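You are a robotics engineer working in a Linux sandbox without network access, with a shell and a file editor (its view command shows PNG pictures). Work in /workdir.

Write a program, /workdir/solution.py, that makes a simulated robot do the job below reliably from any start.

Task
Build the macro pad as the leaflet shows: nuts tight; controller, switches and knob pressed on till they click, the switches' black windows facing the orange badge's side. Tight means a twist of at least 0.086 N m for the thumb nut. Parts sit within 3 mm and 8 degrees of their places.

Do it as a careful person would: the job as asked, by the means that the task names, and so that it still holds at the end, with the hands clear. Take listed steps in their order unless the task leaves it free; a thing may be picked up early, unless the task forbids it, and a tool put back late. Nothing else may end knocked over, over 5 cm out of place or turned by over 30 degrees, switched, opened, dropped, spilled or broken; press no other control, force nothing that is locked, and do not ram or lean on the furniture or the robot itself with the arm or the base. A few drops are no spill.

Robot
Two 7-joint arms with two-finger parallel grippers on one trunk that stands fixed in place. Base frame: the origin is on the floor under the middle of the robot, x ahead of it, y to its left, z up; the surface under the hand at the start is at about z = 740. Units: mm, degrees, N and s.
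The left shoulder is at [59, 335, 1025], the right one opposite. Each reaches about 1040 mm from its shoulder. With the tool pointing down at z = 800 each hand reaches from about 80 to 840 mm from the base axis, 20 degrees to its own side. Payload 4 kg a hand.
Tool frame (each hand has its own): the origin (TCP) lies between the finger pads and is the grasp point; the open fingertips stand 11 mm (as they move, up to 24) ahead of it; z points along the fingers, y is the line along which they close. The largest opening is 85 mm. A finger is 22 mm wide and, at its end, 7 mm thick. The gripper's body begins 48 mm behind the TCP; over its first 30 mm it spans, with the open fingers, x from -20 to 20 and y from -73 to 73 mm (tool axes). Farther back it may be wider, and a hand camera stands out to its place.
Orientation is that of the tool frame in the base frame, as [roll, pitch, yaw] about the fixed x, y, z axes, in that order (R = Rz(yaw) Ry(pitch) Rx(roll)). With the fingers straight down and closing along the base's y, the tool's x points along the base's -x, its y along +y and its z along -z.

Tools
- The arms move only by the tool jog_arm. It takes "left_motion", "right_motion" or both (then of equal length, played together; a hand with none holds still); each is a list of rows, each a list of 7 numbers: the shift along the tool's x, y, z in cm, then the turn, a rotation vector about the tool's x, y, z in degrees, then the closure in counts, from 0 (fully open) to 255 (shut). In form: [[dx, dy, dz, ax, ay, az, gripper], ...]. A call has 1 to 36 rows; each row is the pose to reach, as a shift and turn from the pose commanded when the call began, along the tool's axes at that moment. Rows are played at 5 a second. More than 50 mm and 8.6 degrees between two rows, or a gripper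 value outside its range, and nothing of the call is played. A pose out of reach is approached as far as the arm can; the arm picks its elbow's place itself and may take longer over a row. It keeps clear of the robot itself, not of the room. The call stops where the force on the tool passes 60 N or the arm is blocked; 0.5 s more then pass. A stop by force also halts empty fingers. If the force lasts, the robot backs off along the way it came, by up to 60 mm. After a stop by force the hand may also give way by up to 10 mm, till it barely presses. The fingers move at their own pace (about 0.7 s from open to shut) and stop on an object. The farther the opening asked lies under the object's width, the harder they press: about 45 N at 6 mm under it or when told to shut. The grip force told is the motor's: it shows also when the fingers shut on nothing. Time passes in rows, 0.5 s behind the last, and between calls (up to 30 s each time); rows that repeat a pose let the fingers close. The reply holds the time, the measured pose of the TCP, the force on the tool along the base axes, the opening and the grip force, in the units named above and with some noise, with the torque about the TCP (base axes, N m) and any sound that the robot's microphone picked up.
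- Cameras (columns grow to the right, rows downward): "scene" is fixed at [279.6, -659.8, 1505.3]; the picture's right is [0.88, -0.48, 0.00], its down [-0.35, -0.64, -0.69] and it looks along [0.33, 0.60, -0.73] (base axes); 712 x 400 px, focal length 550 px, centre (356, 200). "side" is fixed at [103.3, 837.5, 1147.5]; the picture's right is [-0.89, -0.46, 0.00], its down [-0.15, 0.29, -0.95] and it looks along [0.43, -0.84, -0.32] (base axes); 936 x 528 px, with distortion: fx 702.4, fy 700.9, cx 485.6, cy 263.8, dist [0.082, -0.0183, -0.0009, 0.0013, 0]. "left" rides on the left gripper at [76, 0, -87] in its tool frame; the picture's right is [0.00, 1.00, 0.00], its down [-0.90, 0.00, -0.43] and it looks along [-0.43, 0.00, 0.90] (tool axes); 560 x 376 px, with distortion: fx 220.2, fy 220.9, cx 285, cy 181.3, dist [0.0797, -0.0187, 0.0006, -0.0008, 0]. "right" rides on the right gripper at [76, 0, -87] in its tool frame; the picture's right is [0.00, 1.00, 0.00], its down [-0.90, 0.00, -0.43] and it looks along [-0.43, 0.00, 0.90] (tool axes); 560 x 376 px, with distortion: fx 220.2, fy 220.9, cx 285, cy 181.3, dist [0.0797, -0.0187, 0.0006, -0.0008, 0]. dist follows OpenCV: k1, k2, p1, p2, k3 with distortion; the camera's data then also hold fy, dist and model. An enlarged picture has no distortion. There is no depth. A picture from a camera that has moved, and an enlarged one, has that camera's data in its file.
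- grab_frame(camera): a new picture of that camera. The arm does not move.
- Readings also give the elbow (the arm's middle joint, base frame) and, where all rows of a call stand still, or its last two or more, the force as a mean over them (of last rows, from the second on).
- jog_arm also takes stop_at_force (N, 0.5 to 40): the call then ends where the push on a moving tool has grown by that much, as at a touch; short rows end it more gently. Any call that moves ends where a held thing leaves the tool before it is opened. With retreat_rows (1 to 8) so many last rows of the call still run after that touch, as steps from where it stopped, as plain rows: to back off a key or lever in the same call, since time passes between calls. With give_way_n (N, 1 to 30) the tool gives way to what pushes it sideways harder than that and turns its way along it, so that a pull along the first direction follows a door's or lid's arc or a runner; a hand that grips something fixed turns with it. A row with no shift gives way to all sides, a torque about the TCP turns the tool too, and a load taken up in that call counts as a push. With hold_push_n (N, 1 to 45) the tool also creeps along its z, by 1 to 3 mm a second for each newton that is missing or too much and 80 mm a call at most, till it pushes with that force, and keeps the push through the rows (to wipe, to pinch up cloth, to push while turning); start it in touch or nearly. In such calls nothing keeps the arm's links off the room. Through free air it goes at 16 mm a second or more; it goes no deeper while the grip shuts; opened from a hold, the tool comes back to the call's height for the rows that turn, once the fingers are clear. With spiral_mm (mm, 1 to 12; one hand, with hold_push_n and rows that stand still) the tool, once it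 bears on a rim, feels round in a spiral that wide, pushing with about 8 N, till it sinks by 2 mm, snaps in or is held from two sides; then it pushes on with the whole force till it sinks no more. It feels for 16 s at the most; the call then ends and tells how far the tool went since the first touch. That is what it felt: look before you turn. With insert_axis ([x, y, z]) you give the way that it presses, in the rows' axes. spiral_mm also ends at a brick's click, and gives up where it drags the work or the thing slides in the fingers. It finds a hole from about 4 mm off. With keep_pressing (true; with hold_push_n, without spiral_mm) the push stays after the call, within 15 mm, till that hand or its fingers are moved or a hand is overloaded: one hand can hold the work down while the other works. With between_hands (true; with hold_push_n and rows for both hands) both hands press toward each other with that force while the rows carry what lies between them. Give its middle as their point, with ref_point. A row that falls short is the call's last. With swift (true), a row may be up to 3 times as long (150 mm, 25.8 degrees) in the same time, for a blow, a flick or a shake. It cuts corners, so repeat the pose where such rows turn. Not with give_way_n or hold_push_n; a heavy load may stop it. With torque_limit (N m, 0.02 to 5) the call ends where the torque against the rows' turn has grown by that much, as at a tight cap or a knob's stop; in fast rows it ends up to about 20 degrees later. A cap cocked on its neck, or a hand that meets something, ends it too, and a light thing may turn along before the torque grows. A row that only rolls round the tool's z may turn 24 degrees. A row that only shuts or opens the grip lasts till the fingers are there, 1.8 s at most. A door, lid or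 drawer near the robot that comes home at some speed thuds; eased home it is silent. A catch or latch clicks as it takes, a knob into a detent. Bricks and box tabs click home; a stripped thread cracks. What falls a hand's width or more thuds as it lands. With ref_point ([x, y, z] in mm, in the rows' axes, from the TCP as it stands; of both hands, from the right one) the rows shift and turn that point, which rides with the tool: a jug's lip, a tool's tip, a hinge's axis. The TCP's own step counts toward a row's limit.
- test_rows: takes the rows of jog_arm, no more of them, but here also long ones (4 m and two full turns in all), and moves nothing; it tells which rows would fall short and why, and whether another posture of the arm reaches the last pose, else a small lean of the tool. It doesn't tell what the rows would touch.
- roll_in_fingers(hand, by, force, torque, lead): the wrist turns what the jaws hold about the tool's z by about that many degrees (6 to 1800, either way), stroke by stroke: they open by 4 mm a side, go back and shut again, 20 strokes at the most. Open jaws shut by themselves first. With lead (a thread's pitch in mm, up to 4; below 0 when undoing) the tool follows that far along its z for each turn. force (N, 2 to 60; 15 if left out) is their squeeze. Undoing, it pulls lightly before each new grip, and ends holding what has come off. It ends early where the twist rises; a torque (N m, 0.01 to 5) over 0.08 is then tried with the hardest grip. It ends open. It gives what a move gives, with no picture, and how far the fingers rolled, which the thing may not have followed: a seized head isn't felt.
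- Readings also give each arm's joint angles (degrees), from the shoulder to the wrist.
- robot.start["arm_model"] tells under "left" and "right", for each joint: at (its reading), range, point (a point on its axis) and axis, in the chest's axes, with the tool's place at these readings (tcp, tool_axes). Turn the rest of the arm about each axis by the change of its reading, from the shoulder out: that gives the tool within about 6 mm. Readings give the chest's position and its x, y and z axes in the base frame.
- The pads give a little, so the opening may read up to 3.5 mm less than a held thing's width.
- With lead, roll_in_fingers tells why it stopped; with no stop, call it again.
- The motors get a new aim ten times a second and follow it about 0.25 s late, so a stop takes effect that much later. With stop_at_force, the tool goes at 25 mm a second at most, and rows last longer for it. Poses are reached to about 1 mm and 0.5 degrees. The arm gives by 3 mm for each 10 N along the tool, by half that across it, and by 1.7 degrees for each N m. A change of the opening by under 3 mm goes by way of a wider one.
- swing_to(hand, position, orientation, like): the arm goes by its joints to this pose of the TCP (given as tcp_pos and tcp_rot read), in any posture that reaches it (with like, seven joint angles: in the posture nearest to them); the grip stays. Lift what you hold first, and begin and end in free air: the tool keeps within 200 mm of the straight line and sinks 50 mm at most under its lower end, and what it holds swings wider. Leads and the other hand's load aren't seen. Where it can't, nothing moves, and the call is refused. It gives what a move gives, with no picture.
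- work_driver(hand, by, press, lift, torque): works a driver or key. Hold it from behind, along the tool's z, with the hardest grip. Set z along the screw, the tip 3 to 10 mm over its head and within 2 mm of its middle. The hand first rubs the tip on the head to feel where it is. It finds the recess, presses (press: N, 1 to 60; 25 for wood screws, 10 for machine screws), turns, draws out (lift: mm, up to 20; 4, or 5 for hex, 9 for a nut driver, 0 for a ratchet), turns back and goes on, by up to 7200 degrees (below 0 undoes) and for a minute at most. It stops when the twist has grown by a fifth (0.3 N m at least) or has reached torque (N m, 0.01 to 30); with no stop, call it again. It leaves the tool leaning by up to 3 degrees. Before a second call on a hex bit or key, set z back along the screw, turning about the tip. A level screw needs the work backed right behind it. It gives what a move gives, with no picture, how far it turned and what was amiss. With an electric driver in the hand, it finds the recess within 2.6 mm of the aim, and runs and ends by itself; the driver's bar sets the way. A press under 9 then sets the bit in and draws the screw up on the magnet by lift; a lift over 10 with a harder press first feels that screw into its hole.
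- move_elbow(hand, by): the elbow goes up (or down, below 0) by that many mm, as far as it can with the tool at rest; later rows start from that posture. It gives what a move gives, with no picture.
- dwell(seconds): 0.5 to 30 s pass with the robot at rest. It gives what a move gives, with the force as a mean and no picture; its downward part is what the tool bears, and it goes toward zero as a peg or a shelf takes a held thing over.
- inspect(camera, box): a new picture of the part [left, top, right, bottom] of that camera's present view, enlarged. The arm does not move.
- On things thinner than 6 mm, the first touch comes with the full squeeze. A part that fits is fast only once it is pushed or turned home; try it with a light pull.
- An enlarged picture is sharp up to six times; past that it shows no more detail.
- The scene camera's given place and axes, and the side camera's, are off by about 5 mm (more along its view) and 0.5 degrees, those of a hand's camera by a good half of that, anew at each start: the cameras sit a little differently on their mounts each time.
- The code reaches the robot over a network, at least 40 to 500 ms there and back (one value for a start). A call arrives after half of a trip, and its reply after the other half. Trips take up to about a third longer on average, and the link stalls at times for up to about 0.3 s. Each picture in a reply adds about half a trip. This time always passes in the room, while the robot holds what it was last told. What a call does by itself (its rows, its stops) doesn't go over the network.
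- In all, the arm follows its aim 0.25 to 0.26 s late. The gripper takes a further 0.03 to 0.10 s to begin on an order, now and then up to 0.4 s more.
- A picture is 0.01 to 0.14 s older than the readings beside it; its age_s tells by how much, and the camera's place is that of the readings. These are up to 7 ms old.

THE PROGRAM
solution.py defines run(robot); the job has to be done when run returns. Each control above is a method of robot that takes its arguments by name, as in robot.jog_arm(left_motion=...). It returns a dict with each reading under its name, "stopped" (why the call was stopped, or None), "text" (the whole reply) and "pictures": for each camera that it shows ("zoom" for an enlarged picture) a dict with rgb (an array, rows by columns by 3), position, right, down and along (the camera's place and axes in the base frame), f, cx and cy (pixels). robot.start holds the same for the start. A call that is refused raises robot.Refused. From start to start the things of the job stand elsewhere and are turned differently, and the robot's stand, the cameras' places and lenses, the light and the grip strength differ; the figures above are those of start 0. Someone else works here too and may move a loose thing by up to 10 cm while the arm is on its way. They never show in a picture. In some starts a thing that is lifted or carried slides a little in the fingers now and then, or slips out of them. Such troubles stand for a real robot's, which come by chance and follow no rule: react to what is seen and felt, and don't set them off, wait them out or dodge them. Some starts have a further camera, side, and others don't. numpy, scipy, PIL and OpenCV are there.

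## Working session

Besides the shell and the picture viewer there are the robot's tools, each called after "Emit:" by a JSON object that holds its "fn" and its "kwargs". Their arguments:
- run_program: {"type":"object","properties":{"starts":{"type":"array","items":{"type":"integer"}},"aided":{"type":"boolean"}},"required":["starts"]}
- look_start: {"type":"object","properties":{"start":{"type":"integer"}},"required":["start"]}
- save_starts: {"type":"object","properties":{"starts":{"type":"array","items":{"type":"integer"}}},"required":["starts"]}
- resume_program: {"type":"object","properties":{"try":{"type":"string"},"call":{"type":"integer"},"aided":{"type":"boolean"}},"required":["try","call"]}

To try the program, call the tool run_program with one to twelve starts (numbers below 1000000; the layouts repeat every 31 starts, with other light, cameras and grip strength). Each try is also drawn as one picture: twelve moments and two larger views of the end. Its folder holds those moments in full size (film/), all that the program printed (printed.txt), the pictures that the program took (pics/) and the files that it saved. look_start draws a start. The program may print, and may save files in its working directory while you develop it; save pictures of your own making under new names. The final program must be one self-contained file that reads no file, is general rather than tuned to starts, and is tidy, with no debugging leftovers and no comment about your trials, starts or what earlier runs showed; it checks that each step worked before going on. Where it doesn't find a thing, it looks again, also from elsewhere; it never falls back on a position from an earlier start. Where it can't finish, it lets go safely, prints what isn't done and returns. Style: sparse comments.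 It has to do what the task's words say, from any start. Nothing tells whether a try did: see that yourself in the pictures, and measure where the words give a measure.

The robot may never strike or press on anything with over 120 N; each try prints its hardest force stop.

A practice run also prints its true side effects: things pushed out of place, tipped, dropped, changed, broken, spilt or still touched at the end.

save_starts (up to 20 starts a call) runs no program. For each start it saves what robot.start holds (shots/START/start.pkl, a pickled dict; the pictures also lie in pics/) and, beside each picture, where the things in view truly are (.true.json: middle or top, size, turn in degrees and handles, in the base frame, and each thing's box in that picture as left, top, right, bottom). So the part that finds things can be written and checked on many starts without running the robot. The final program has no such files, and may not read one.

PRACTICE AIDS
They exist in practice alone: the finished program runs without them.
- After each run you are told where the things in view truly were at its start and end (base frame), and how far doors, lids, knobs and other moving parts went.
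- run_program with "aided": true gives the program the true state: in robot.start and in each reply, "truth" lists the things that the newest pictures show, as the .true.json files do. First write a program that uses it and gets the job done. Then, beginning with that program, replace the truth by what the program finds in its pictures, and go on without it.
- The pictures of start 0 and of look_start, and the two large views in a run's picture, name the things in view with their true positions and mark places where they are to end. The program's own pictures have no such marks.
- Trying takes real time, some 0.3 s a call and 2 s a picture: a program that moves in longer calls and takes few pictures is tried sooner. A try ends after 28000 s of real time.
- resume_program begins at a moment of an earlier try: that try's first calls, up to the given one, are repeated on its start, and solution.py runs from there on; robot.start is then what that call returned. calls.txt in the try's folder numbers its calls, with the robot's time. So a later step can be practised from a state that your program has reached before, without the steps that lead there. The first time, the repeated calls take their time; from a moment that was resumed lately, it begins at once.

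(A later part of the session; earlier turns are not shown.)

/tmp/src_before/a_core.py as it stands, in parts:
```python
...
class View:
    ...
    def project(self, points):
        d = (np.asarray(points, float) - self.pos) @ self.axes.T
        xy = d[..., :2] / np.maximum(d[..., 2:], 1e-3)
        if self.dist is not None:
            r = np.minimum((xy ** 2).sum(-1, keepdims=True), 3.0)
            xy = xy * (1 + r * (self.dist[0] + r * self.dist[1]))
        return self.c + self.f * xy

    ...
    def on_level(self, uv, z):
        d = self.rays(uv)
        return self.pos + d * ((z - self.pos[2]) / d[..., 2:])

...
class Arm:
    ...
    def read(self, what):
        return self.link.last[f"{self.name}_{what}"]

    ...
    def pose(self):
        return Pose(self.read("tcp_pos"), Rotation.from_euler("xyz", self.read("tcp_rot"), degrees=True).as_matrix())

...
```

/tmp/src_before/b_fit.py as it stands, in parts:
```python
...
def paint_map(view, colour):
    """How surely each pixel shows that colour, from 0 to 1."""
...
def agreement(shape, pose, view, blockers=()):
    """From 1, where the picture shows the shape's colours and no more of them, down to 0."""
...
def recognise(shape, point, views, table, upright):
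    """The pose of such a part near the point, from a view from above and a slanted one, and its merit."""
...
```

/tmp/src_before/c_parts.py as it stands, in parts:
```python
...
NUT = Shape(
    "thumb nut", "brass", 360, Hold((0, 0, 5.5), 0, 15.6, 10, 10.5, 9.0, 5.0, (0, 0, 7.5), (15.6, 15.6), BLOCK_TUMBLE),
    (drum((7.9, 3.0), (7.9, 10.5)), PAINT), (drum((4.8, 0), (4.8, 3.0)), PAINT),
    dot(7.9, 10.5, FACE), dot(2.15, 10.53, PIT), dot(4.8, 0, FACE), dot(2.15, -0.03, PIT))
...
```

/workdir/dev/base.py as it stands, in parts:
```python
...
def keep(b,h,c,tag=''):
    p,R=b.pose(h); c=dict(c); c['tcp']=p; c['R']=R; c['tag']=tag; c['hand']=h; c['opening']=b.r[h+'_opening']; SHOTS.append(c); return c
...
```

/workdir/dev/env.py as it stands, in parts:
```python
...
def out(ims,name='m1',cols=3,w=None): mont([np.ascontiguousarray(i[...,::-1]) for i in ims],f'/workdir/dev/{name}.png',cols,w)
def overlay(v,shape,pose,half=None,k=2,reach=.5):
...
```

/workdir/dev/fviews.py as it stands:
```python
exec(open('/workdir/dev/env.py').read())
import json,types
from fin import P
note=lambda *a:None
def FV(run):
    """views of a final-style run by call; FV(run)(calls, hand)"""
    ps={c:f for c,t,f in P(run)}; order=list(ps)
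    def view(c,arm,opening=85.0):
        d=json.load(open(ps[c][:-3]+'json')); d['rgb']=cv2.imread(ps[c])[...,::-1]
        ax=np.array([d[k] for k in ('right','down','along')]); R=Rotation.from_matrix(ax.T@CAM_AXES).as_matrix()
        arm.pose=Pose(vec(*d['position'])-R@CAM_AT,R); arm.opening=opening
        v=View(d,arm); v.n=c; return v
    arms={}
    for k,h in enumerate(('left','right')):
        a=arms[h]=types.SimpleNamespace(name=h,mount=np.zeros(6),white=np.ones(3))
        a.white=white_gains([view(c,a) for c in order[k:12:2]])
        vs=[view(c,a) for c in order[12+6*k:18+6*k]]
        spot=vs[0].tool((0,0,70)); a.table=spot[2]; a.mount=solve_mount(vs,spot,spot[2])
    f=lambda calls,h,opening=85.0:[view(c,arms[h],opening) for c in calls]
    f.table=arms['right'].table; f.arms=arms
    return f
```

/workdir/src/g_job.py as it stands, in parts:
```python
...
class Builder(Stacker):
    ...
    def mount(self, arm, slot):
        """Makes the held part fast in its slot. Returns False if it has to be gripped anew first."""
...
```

View /workdir/dev/m2.png

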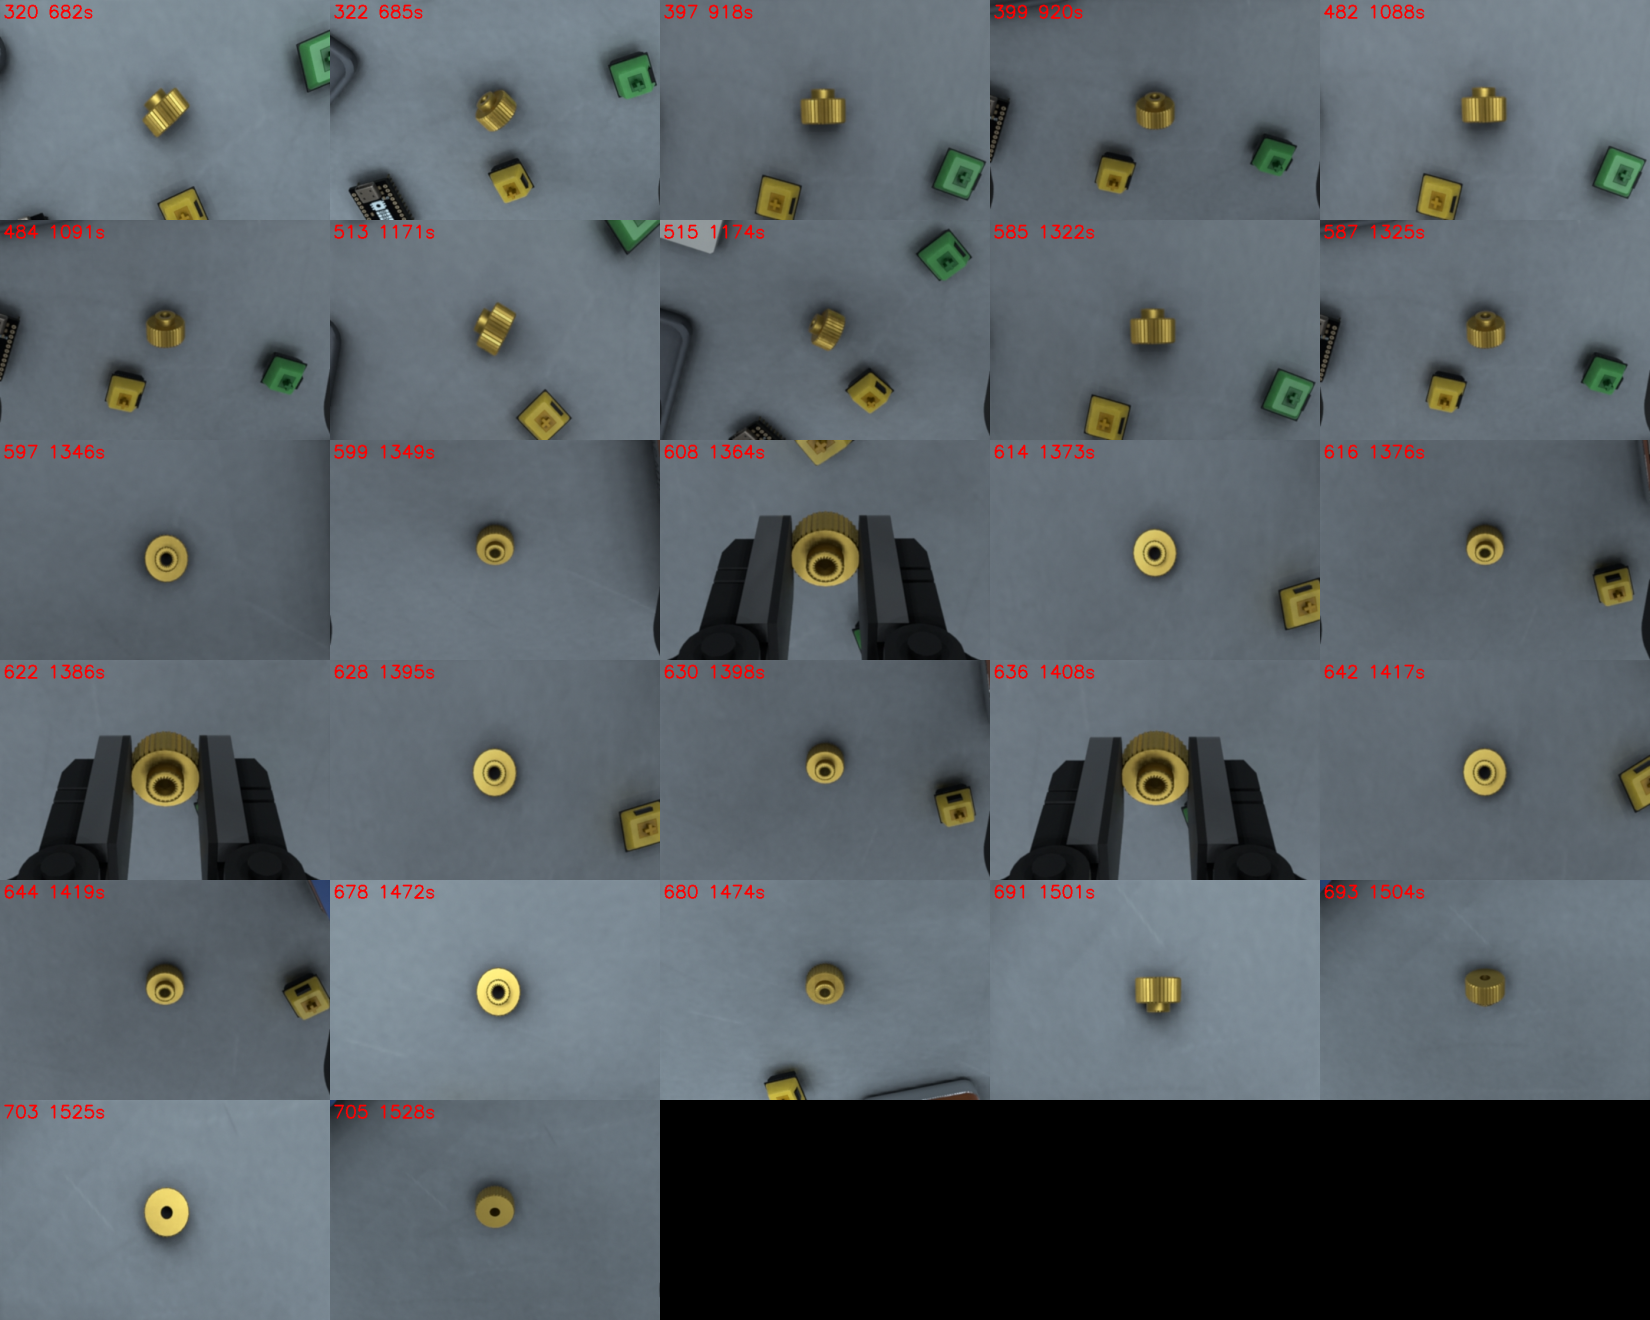

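View /workdir/dev/m1.png

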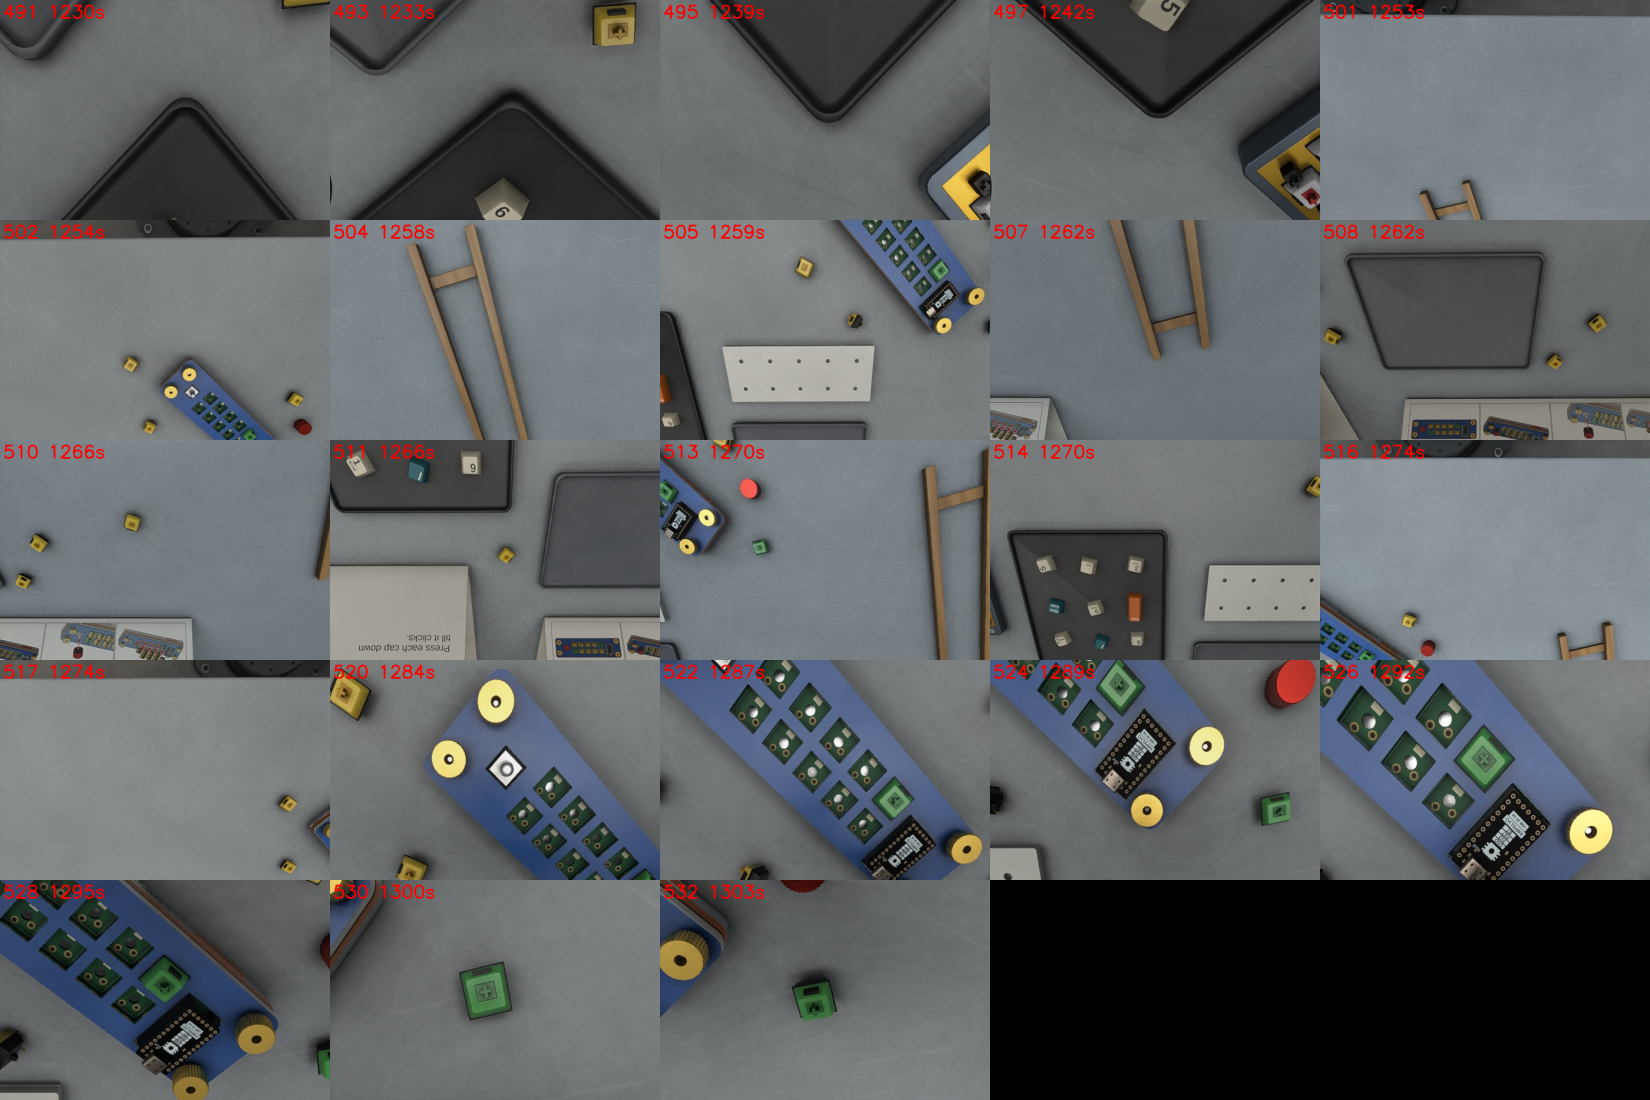

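```bash
cd /workdir && sed -n '1,/^class Sheet/p' src/b_fit.py | head -250; sed -n '/^def agreement/,/^def identify/p' src/b_fit.py; cat dev/exams.py
```

```text
# ---------------------------------------------------------------- shapes, and fitting them to pictures

AIR, PAINT, DARK, BRIGHT, HIDDEN, PIT, FACE = range(7)
BY_COLOUR, BY_LIGHT, BY_ANY = range(3)
HALF_LENGTH, HALF_WIDTH = 92.0, 28.0
HUES = {"yellow": (24, 6), "lemon": (26, 4.5), "brass": (22, 7), "green": (66, 11), "red": (-2, 7),
        "orange": (11, 5), "board": (72, 10)}


def paint_map(view, colour):
    """How surely each pixel shows that colour, from 0 to 1."""
    if colour not in view.cache:
        rgb = blur(view.rgb.astype(np.float32), 0.6)
        if colour == "blue":
            excess = np.log(rgb + 12) @ np.float32([-0.5, -0.5, 1]) - 0.09
            paint = np.clip(1.2 * excess / np.maximum(cv2.dilate(excess, np.ones((21, 21), np.uint8)), 0.16), 0, 1)
        else:
            hue = cv2.cvtColor(rgb, cv2.COLOR_RGB2HSV)[..., 0] / 2
            top = rgb.max(2)
            vivid = (top - rgb.min(2)) / (top + 12)
            middle, width = HUES[colour]
            paint = np.clip((vivid - 0.22) / 0.16, 0, 1) * np.clip(2 - np.abs(wrap(hue - middle, 180)) / width, 0, 1)
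        view.cache[colour] = (np.maximum(paint, glare_map(view)) if colour == "brass" else paint).astype(np.float32)
    return view.cache[colour]


def pixels_per_mm(view):
    return view.f[0] / max(view.pos[2] - 750, 90)


def ground_map(view):
    """The light of the surface round each pixel, without the small things on it."""
    if "ground" not in view.cache:
        light = light_map(view)
        scale = 0.5 / pixels_per_mm(view)
        small = cv2.resize(np.clip(light * 45, 0, 255).astype(np.uint8), None, fx=scale, fy=scale, interpolation=cv2.INTER_AREA)
        view.cache["ground"] = cv2.resize(cv2.medianBlur(small, 23).astype(np.float32) / 45, light.shape[::-1])
    return view.cache["ground"]


def glare_map(view):
    """Small things that shine so brightly that they have lost their colour."""
    light = light_map(view)
    side = 2 * int(10 * pixels_per_mm(view)) + 1
    wide = cv2.morphologyEx(light, cv2.MORPH_OPEN, np.ones((side, side), np.uint8))
    excess = light - np.maximum(wide, ground_map(view))
    return np.clip((excess - 0.13) / 0.12, 0, 1) * np.clip((view.rgb[..., 0] - 205.0) / 25, 0, 1)


def light_map(view):
    if "light" not in view.cache:
        view.cache["light"] = np.log(blur(view.rgb.astype(np.float32).mean(2), 0.6) + 12)
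    return view.cache["light"]


def edge_map(view):
    if "edge" not in view.cache:
        scale = pixels_per_mm(view)
        rgb = np.log(blur(view.rgb.astype(np.float32), 0.8 * scale) + 12)
        edge = np.hypot(cv2.Sobel(rgb, -1, 1, 0), cv2.Sobel(rgb, -1, 0, 1)).max(2) * scale / 8
        view.cache["edge"] = cv2.dilate(edge, disc(int(0.7 * scale + 0.5)))
    return view.cache["edge"]


def dark_mask(view):
    light = light_map(view)
    return np.minimum(ground_map(view), np.median(light) + 0.1) - light > 0.6


def layers(view, colour):
    key = ("layers", colour)
    if key not in view.cache:
        paint = paint_map(view, colour) if colour else np.zeros_like(light_map(view))
        view.cache[key] = np.dstack([paint, light_map(view), np.sqrt(view.rgb.astype(np.float32).max(2))])
    return view.cache[key]


def box(x, y, z):
    x, y = ((-a, a) if np.isscalar(a) else a for a in (x, y))
    return np.array([[a, b, c] for a in x for b in y for c in z], float)


def tapered(*levels, cut=0.0):
    """Rectangles (half x, half y, z) above one another, with their corners cut."""
    return np.array([[sx * (x - a), sy * (y - cut + a), z] for x, y, z in levels
                     for sx in (-1, 1) for sy in (-1, 1) for a in {0.0, cut}])


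def drum(*levels, at=(0, 0), sides=24):
    t = np.arange(sides) * 2 * np.pi / sides
    return np.array([[at[0] + r * math.cos(a), at[1] + r * math.sin(a), z] for r, z in levels for a in t])


def dot(radius, z, shade):
    return drum((radius, z - 0.01), (radius, z + 0.01), sides=24 if radius > 4 else 12), shade


class Solid:
    """A convex body."""

    def __init__(self, corners, shade):
        self.corners, self.shade = corners, shade
        hull = ConvexHull(corners)
        self.planes, face = np.unique(hull.equations.round(4) + 0.0, axis=0, return_inverse=True)
        face = face.ravel()
        self.edges = [(corners[np.delete(hull.simplices[i], k)], face[i], face[j])
                      for i, around in enumerate(hull.neighbors) for k, j in enumerate(around) if i < j and face[i] != face[j]]

    def entry(self, eye, rays):
        """Where rays from the eye enter, in lengths of the ray; inf for a miss."""
        slope = rays @ self.planes[:, :3].T
        t = -(self.planes[:, :3] @ eye + self.planes[:, 3]) / np.where(np.abs(slope) < 1e-9, 1e-9, slope)
        enter, leave = np.where(slope < 0, t, 0).max(1), np.where(slope >= 0, t, np.inf).min(1)
        return np.where(enter < leave, enter, np.inf)


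class Shape:
    """A small part, made of convex bodies; folds is how many turns about its z look nearly alike.

    A recess that tells such turns apart is given by its normal, points in it and points round it."""

    def __init__(self, name, colour, folds, hold, *solids, recess=None):
        self.name, self.colour, self.folds, self.hold, self.recess = name, colour, folds, hold, recess
        self.round = folds > 4
        self.solids = [Solid(*s) for s in solids]
        self.corners = np.vstack([s.corners for s in self.solids])
        self.middle = (self.corners.min(0) + self.corners.max(0)) / 2
        self.radius = float(np.linalg.norm(self.corners - self.middle, axis=1).max())
        marks = []
        for solid in self.solids:
            for (a, b), i, j in solid.edges:
                n = int(round(norm(b - a) / 1.3))
                marks += [[a + (b - a) * (k + 0.5) / n, unit(b - a), solid.planes[i, :3], solid.planes[j, :3]] for k in range(n)]
        self.marks = np.array(marks)

    def cast(self, eye, points):
        t = np.array([s.entry(eye, points - eye) for s in self.solids])
        return np.where(np.isinf(t.min(0)), AIR, np.array([s.shade for s in self.solids])[t.argmin(0)]), t.min(0)

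    def outline(self, eye):
        """Visible edge points, the way across each toward its weaker side, and what tells the sides apart."""
        at, along, n1, n2 = self.marks.transpose(1, 0, 2)
        sight = unit(at - eye)
        keep = (((sight * n1).sum(1) < 0) | ((sight * n2).sum(1) < 0)) & (np.abs((sight * along).sum(1)) < 0.93)
        at, across = at[keep], unit(np.cross(sight[keep], along[keep]))
        shade, t = self.cast(eye, np.vstack([at - 0.04 * across, at + 0.04 * across, at - 0.45 * across, at + 0.45 * across]))
        (a, b, far_a, far_b), t = shade.reshape(4, -1), t.reshape(4, -1)
        keep = (a != b) & (a == far_a) & (b == far_b) & (a != HIDDEN) & (b != HIDDEN)
        keep &= np.abs(t[:2].min(0) - 1) * norm(eye) < 0.5
        rank = np.array([1, 3, 0, 2, 0, 0, 3])
        across = across * np.where(rank[a] > rank[b], 1, -1)[:, None]
        painted = np.where((a == PIT) | (b == PIT), 0, (rank[a] == 3).astype(int) + (rank[b] == 3))
        return at[keep], across[keep], np.array([BY_LIGHT, BY_COLOUR, BY_ANY])[painted[keep]]


class Flat:
    """Edges on level faces. Each mark: a point, the way out across the edge, its cue and the height of the wall below it."""

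    def __init__(self, marks, colour=None):
        self.marks, self.colour = np.array(marks), colour
        self.middle = vec(0, 0, np.median(self.marks[:, 2]))

    def outline(self, eye):
        at, out = self.marks[:, :3], np.c_[self.marks[:, 3:5], np.zeros(len(self.marks))]
        sight = unit(at - eye)
        keep = (-(sight * out).sum(1) * self.marks[:, 6] < 0.12) & (sight[:, 2] < -0.3)
        across = unit(np.cross(sight, np.cross(EZ, out)))
        across *= np.sign((across * out).sum(1))[:, None]
        return at[keep], across[keep], self.marks[keep, 5].astype(int)


def ring(x, y, r, sides=16):
    return [(vec(x, y) + r * n, n) for n in drum((1, 0), sides=sides)[:, :2]]


def border(x, y, half_x, half_y, corner):
    sides = ((vec(1, 0), half_y, half_x), (vec(-1, 0), half_y, half_x), (vec(0, 1), half_x, half_y), (vec(0, -1), half_x, half_y))
    return [(vec(x, y) + n * out + n[::-1] * s, n) for n, half, out in sides
            for s in np.linspace(corner - half, half - corner, int((half - corner) / 1.5) + 1)]


def spots(places, z, radius, sides=16):
    """Marks for round spots that are brighter than their surroundings."""
    return [(*p, z, *n, BY_LIGHT, 0) for x, y in places for p, n in ring(x, y, radius, sides)]


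class Sheet(Flat):
def agreement(shape, pose, view, blockers=()):
    """From 1, where the picture shows the shape's colours and no more of them, down to 0."""
    patch = Patch(view, pose(shape.middle), shape.colour, shape.radius + 5, 0.4, blockers)
    back = pose.inv()
    shade = shape.cast(back(view.pos), back(patch.grid.reshape(-1, 3)))[0].reshape(patch.free.shape)
    inside = np.isin(shade, (PAINT, DARK, BRIGHT, FACE)) & patch.free
    halo = grow(shade != AIR, 4) & ~grow(shade != AIR, 1) & patch.free
    right = np.choose(shade, [0, patch.paint, np.maximum(patch.dark, 0.4 - patch.paint), patch.bright, 0, 0, patch.paint])
    return float((right[inside].sum() - patch.paint[halo].sum()) / max(inside.sum(), 100))


def attitudes(shape, upright):
    """Orientations to try, about 15 degrees apart."""
    tilts = (15, 30, 50, 72, 90, 110, 125, 140, 160, 180) if shape.folds > 1 else (25, 90, 180)
    for tilt in (0,) if upright else tilts:
        flat = tilt in (0, 180)
        for heading in (0,) if flat else range(0, 360, 15 if shape.folds > 1 else 30):
            for spin in range(0, 360 // shape.folds, 12 if flat else 45):
                yield rz(heading) @ turn([tilt, 0, 0]) @ rz(spin)


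def variants(shape, pose):
    """Poses that look much alike."""
    if shape.folds == 4:
        turns = [rz(90 * k) for k in range(4)]
    else:
        turns = [np.eye(3), turn([180, 0, 0]) if shape.round else rz(180)]
    return [pose @ Pose(shape.middle - R @ shape.middle, R) for R in turns]


def merit(shape, pose, views, blockers=()):
    edges = []
    for view in views:
        _, _, gap, clear = edge_gaps(shape, pose, view, 0.5, blockers)
        edges += list(clear * np.exp(-0.5 * (gap / 0.3) ** 2))
    sharp = 0.5 + (sum(edges) - 0.5 * len(edges)) / (0.6 * len(edges) + 30 * len(views))
    return 0.5 * sharp + 0.5 * float(np.mean([agreement(shape, pose, view, blockers) for view in views]))


def recess_evidence(shape, pose, views):
    """Above zero where the pictures show the shape's recess in its place, below where they show none."""
    evidence = 0.0
    for view in views if shape.recess else ():
        normal, *places = shape.recess
        inside, around = (view.sample(pose(points)[None], light_map(view))[0] for points in places)
        facing = float(pose.R @ unit(normal) @ unit(view.pos - pose(places[0][0])))
        darker = np.clip((np.median(around) - np.percentile(inside, 25)) / 0.5, 0, 1)
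        evidence += np.clip((facing - 0.15) / 0.3, 0, 1) * (darker - 0.4)
    return evidence


def recognise(shape, point, views, table, upright):
    """The pose of such a part near the point, from a view from above and a slanted one, and its merit."""
    above, aslant = (Patch(view, point, shape.colour, shape.radius + more, 0.6) for view, more in zip(views, (8, 20)))
    tried = []
    for R in attitudes(shape, upright):
        first, middle = above.best(shape, R)
        heights = table + ((shape.middle - shape.corners) @ R[2]).max() + np.arange(-1.5, 36, 0.7)
        ray = middle - views[0].pos
        second, middle = aslant.best_of(shape, R, views[0].pos + ray * ((heights - views[0].pos[2]) / ray[2])[:, None])
        tried.append((first + second, Pose(middle - R @ shape.middle, R)))
    starts = []
    for _, pose in sorted(tried, key=lambda t: -t[0]):
        if len(starts) < 5 and all(angle(pose.R[:, 2], other.R[:, 2]) > 22 for other in starts):
            starts.append(pose)

    def polish(poses, reaches):
        poses = [refine(shape, pose, views, reaches, (pose, (9, 9, 9, 0.5, 0.5, 30)) if upright else None)[0] for pose in poses]
        sunk = [max(table - 1.5 - pose(shape.corners)[:, 2].min(), 0) for pose in poses]
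        return sorted(((merit(shape, pose, views) - 0.03 * depth, pose) for pose, depth in zip(poses, sunk)), key=lambda t: -t[0])

    rough = polish(starts, (2.0, 1.5, 1.0, 0.6))
    fine = polish([alike for _, pose in rough[:2] for alike in variants(shape, pose)], (1.5, 1.0, 0.6, 0.4))
    score, pose = max(fine, key=lambda fit: fit[0] + 0.12 * recess_evidence(shape, fit[1], views))
    return pose, score


def identify(shapes, point, views, table):
import re
def exams(run):
    vs=V(run); out=[]
    for l in open(sorted(glob.glob(f'/workdir/runs/{run}*/printed.txt'),key=len)[0]):
        m=re.search(r"examined \[(.*?)\] \[\((?:np.float64\()?([-\d.]+)\)?, '(.*?)'\).*<\[(.*?)\] tilt ([\d.]+) yaw ([-\d.]+)> views (\d+)",l)
        if m:
            k=int(m[7]); out.append(dict(point=np.array(m[1].split(),float),score=float(m[2]),shape={s.name:s for s in SHAPES}[m[3]],p=np.array(m[4].split(),float),tilt=float(m[5]),yaw=float(m[6]),views=vs[k:k+2],k=k,run=run))
    return out
```

```bash
cd /workdir && cat > /tmp/t4.py <<'E'
exec(open('/workdir/dev/fviews.py').read())
F=FV('044_start26'); print(F.table,[a.mount.round(2) for a in F.arms.values()])
ims=[];keep=[]
for pair,lab in (([320,322],'L'),([397,399],'L'),([482,484],'L'),([513,515],'L'),([585,587],'L'),([597,599],'D'),([614,616],'D'),([628,630],'D'),([642,644],'D'),([678,680],'D'),([691,693],'L'),([703,705],'U')):
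    res=[]
    for h in ('left','right'):
        vs=F(pair,h); pt=vs[0].on_level(vs[0].size/2,F.table+10)
        r=[recognise(NUT,pt,vs,F.table,u) for u in (True,False)]
        res.append((max(x[1] for x in r),h,vs,r,pt))
        print(pair,lab,h,[(round(s,2),p) for p,s in r])
    _,h,vs,r,pt=max(res,key=lambda x:x[0]); pose=max(r,key=lambda x:x[1])[0]
    keep.append((pair,lab,h))
    print('    ',[[round(agreement(NUT,p,v),2) for v in vs] for p,_ in r])
    for v in vs:
        ims.append(overlay(v,NUT,pose,55,2))
        c=v.project(pose(NUT.middle)).astype(int); pm=(paint_map(v,'brass')*255).astype(np.uint8)[c[1]-55:c[1]+55,c[0]-55:c[0]+55]; ims.append(cv2.resize(np.dstack([pm]*3),None,fx=2,fy=2))
out(ims,cols=8)
E
timeout 550 python3 /tmp/t4.py; sed -n '/^def edge_gaps/,/^def agreement/p' src/b_fit.py
```

```text
739.9390293499075 [array([-0.49,  1.58,  3.99, -0.07,  0.21,  0.21]), array([-0.2 ,  1.92, -0.71, -0.26, -0.22,  0.11])]
[320, 322] L left [(np.float64(0.57), <[586.3  -71.31 742.16] tilt 0.0 yaw -7.3>), (np.float64(0.61), <[587.82 -66.47 743.09] tilt 44.4 yaw -35.1>)]
[320, 322] L right [(np.float64(0.62), <[586.56 -70.03 760.47] tilt 180.0 yaw -78.5>), (np.float64(0.61), <[588.07 -64.92 748.65] tilt 45.9 yaw -47.8>)]
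     [[0.7, 0.82], [0.66, 0.82]]
[397, 399] L left [(np.float64(0.68), <[587.37 -72.26 749.72] tilt 179.9 yaw -27.4>), (np.float64(0.57), <[587.07 -72.86 748.23] tilt 168.4 yaw -55.6>)]
[397, 399] L right [(np.float64(0.6), <[586.78 -70.88 738.79] tilt 0.0 yaw 6.3>), (np.float64(0.66), <[587.57 -65.95 742.3 ] tilt 44.1 yaw -19.7>)]
     [[0.72, 0.86], [0.68, 0.89]]
[482, 484] L left [(np.float64(0.64), <[587.44 -72.17 748.94] tilt 179.9 yaw -113.7>), (np.float64(0.61), <[586.96 -77.83 739.99] tilt 31.2 yaw 159.2>)]
[482, 484] L right [(np.float64(0.59), <[586.63 -70.87 751.53] tilt 180.0 yaw 9.0>), (np.float64(0.66), <[587.75 -66.   742.23] tilt 43.6 yaw 161.3>)]
     [[0.72, 0.86], [0.67, 0.91]]
[513, 515] L left [(np.float64(0.58), <[586.05 -72.01 749.54] tilt 180.0 yaw 7.0>), (np.float64(0.59), <[586.13 -72.02 749.47] tilt 178.7 yaw -29.1>)]
[513, 515] L right [(np.float64(0.58), <[586.56 -70.76 754.82] tilt 179.9 yaw -39.0>), (np.float64(0.61), <[584.95 -71.69 755.86] tilt 166.7 yaw 98.3>)]
     [[0.69, 0.76], [0.66, 0.78]]
[585, 587] L left [(np.float64(0.49), <[587.5  -72.02 746.42] tilt 180.0 yaw 135.7>), (np.float64(0.63), <[586.74 -78.05 740.53] tilt 32.0 yaw -173.9>)]
[585, 587] L right [(np.float64(0.59), <[586.75 -70.7  738.6 ] tilt 0.0 yaw 6.9>), (np.float64(0.66), <[587.54 -65.8  742.27] tilt 44.1 yaw -18.8>)]
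     [[0.7, 0.89], [0.66, 0.91]]
[597, 599] D left [(np.float64(0.71), <[485.41 137.05 744.77] tilt 179.9 yaw -99.4>), (np.float64(0.73), <[485.38 137.05 746.48] tilt 178.9 yaw 1.9>)]
[597, 599] D right [(np.float64(0.83), <[484.35 136.16 750.26] tilt 180.0 yaw 112.5>), (np.float64(0.87), <[485.5  136.1  737.82] tilt 3.8 yaw 162.1>)]
     [[0.98, 0.95], [0.96, 0.94]]
[614, 616] D left [(np.float64(0.71), <[391.34 -14.43 745.2 ] tilt 179.9 yaw -13.1>), (np.float64(0.73), <[391.44 -14.35 746.65] tilt 177.3 yaw 169.5>)]
[614, 616] D right [(np.float64(0.85), <[392.27 -15.44 737.55] tilt 0.2 yaw 1.7>), (np.float64(0.88), <[392.43 -14.43 737.99] tilt 3.5 yaw -179.8>)]
     [[0.97, 0.96], [0.97, 0.94]]
[628, 630] D left [(np.float64(0.71), <[391.01 -14.33 744.63] tilt 179.9 yaw -35.6>), (np.float64(0.71), <[391.25 -14.37 745.79] tilt 176.9 yaw -168.3>)]
[628, 630] D right [(np.float64(0.84), <[392.   -15.34 736.86] tilt 0.3 yaw 1.0>), (np.float64(0.87), <[392.14 -14.5  737.27] tilt 3.0 yaw 165.2>)]
     [[0.98, 0.96], [0.98, 0.95]]
[642, 644] D left [(np.float64(0.7), <[391.14 -13.79 745.24] tilt 180.0 yaw 115.1>), (np.float64(0.73), <[391.22 -13.89 746.81] tilt 179.2 yaw 145.7>)]
[642, 644] D right [(np.float64(0.85), <[391.79 -15.04 737.82] tilt 0.1 yaw -0.1>), (np.float64(0.88), <[392.24 -14.04 738.28] tilt 3.6 yaw 118.9>)]
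     [[0.97, 0.95], [0.97, 0.94]]
[678, 680] D left [(np.float64(0.83), <[393.16 -15.15 737.55] tilt 0.2 yaw -0.9>), (np.float64(0.87), <[392.8  -15.11 750.06] tilt 173.7 yaw -167.6>)]
[678, 680] D right [(np.float64(0.85), <[394.13 -14.2  742.93] tilt 0.1 yaw -0.7>), (np.float64(0.88), <[393.03 -13.73 743.37] tilt 3.8 yaw -75.6>)]
     [[0.96, 0.94], [0.95, 0.93]]
[691, 693] L left [(np.float64(0.58), <[553.49 154.96 741.  ] tilt 0.0 yaw 4.3>), (np.float64(0.94), <[557.62 161.87 748.03] tilt 94.2 yaw -28.8>)]
[691, 693] L right [(np.float64(0.58), <[553.19 156.21 746.42] tilt 0.1 yaw -1.8>), (np.float64(0.93), <[557.25 163.23 753.51] tilt 94.7 yaw -28.0>)]
     [[0.69, 0.84], [0.95, 0.97]]
[703, 705] U left [(np.float64(0.89), <[524.8  150.13 739.98] tilt 0.1 yaw -0.3>), (np.float64(0.91), <[523.85 149.41 740.63] tilt 4.3 yaw 45.1>)]
[703, 705] U right [(np.float64(0.89), <[524.54 151.39 745.28] tilt 0.1 yaw -0.6>), (np.float64(0.9), <[523.42 150.77 746.17] tilt 4.0 yaw -30.0>)]
     [[0.97, 0.96], [0.95, 0.95]]
def edge_gaps(shape, pose, view, reach, blockers=()):
    """For each visible edge point: how far off the picture shows the edge, and how clearly."""
    at, across, cue = shape.outline(pose.inv()(view.pos))
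    at, across = pose(at), across @ pose.R.T
    keep = unblocked(view, at, blockers)
    at, across, cue = at[keep], across[keep], cue[keep]
    if not len(at):
        return at, across, np.zeros(0), np.zeros(0)
    pixel = norm(pose(shape.middle) - view.pos) / view.f[0]
    step = max(0.5 * pixel, reach / 14)
    span = max(1, int(round(1.3 * pixel / step)))
    n = int(math.ceil(max(reach, 1.5 * pixel) / step)) + span + 1
    s = np.arange(-n, n + 1) * step
    profile = view.sample(at[:, None] + across[:, None] * s[:, None], layers(view, shape.colour))[0]
    drop = profile[:, :-2 * span] - profile[:, 2 * span:]
    s = s[span:-span]
    cue = cue[:, None]
    shift = np.abs(drop[..., 2])
    clear = np.where(cue == BY_COLOUR, drop[..., 0] / 0.35, np.where(cue == BY_LIGHT, drop[..., 1], np.abs(drop[..., 1])) / 0.16)
    clear = np.maximum(clear, 0)
    sharp = np.where(cue == BY_COLOUR, np.minimum(clear, 1) * (0.5 + shift + 0.3 * clear), np.sqrt(clear * (shift + 0.02)))
    best = (sharp / (sharp + 2.0) * np.exp(-0.5 * (s / (1.2 * s[-1])) ** 2))[:, 1:-1].argmax(1) + 1
    rows = np.arange(len(at))
    low, mid, high = (sharp[rows, best + k] for k in (-1, 0, 1))
    gap = s[best] + step * np.clip(0.5 * (high - low) / np.maximum(2 * mid - low - high, 1e-6), -1, 1)
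    return at, across, gap, np.minimum(clear[rows, best], 1)


def refine(shape, pose, views, reaches=(2.0, 1.2, 0.7, 0.5, 0.4), prior=None, blockers=()):
    """Fits the pose to the pictures. The prior is a pose and its doubts: three in mm, three in degrees, in its own axes."""
    score = 0.0
    for reach in reaches:
        found = [edge_gaps(shape, pose, view, reach, blockers) for view in views]
        at, across, gap, clear = (np.concatenate(part) for part in zip(*found))
        if len(at) < 10:
            return pose, 0.0
        pixel = np.concatenate([np.full(len(f[0]), norm(pose.p - v.pos) / v.f[0]) for f, v in zip(found, views)])
        pivot = pose(shape.middle)
        J = np.c_[across, np.cross(at - pivot, across) * math.pi / 180]
        H0, g0 = np.diag(1 / vec(4, 4, 4, 15, 15, 15) ** 2), np.zeros(6)
        if prior is not None:
            A = np.kron(np.eye(2), prior[0].R.T) / np.asarray(prior[1], float)[:, None]
            H0 = H0 + A.T @ A
            g0 = A.T @ A @ np.r_[prior[0](shape.middle) - pivot, rotvec(prior[0].R @ pose.R.T)]
        x = np.zeros(6)
        for scale in (reach, reach / 2, reach / 4, reach / 4):
            w = clear / (1 + ((gap - J @ x) / np.maximum(scale, 0.6 * pixel)) ** 2) ** 2 / (0.25 + pixel) ** 2
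            x = np.linalg.solve(J.T @ (J * w[:, None]) + H0, J.T @ (w * gap) + g0)
        R = turn(x[3:]) @ pose.R
        pose = Pose(pivot + x[:3] - R @ shape.middle, R)
        score = float(np.mean(clear * np.exp(-0.5 * ((gap - J @ x) / (0.12 + 0.7 * pixel)) ** 2)))
    return pose, score


def best_fit(fits):
    return max(fits, key=lambda fit: fit[1])


class Patch:
    """The surroundings of a point as one camera sees them, for comparing with drawn shapes."""

    def __init__(self, view, point, colour, half, step, blockers=()):
        self.view, self.point, self.step = view, point, step
        self.n = int(half / step)
        self.sight = unit(point - view.pos)
        u = unit(np.cross(view.axes[1], self.sight))
        self.axes = np.array([u, np.cross(self.sight, u)])
        s = np.arange(-self.n, self.n + 1) * step
        self.grid = point + s[None, :, None] * self.axes[0] + s[:, None, None] * self.axes[1]
        seen = view.sample(self.grid, layers(view, colour))[0]
        self.free = unblocked(view, self.grid.reshape(-1, 3), blockers).reshape(self.grid.shape[:2])
        if "built" in view.cache:
            self.free &= view.sample(self.grid, view.cache["built"])[0] == 0
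        self.paint, light = seen[..., 0], seen[..., 1]
        rim = np.hypot(*np.meshgrid(s, s)) > 0.75 * half
        around = light[rim & self.free & (self.paint < 0.3)]
        ground = np.percentile(around, 35) if len(around) else light.max()
        self.dark = np.clip((ground - light - 0.12) / np.clip(0.45 * (ground - 3.5), 0.18, 0.5), 0, 1) * (1 - self.paint)
        self.bright = np.clip((light - ground + 0.1) / 0.3, 0, 1)
        pit = np.clip((cv2.morphologyEx(light, cv2.MORPH_CLOSE, disc(int(3.6 / step))) - light - 0.1) / 0.25, 0, 1)
        self.gain = {PAINT: 2 * self.paint - 1, FACE: 2 * self.paint - 1, PIT: 7 * pit - 2,
                     DARK: 1.5 * self.dark - 0.8 - 0.7 * self.paint, BRIGHT: 2 * self.bright - 0.7}
        self.gain = {k: (g * self.free).astype(np.float32) for k, g in self.gain.items()}

    def draw(self, shape, pose, n):
        image = np.zeros((2 * n + 1, 2 * n + 1), np.uint8)
        eye = pose.inv()(self.view.pos)
        distance = norm(self.point - self.view.pos)
        order = sorted(shape.solids, key=lambda s: -abs(s.corners[:, 2].mean() - eye[2]))
        for solid in order:
            d = pose(solid.corners) - self.view.pos
            uv = d @ self.axes.T * (distance / (d @ self.sight))[:, None] / self.step + n
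            cv2.fillConvexPoly(image, cv2.convexHull((uv * 16).astype(np.int32)), solid.shade, shift=4)
        return image

    def fit(self, shape, R):
        """How well the shape, turned by R, fits with its middle at each place of the patch."""
        n = min(int(shape.radius / self.step), self.n - 1)
        image = self.draw(shape, Pose(self.point - R @ shape.middle, R), n)
        fit = sum(cv2.matchTemplate(self.gain[k], (image == k).astype(np.float32), cv2.TM_CCORR)
                  for k in self.gain if (image == k).any())
        return fit * self.step ** 2

    def best(self, shape, R):
        fit = self.fit(shape, R)
        row, col = np.unravel_index(fit.argmax(), fit.shape)
        return float(fit[row, col]), self.point + (vec(col, row) - len(fit) // 2) * self.step @ self.axes

    def best_of(self, shape, R, points):
        fit, d = self.fit(shape, R), points - self.view.pos
        uv = d @ self.axes.T * (norm(self.point - self.view.pos) / (d @ self.sight))[:, None] / self.step + len(fit) // 2
        fit = cv2.remap(cv2.dilate(fit, disc(1)), *uv.T[..., None].astype(np.float32), cv2.INTER_LINEAR, borderValue=-200).ravel()
        return float(fit.max()), points[fit.argmax()]


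def agreement(shape, pose, view, blockers=()):
```

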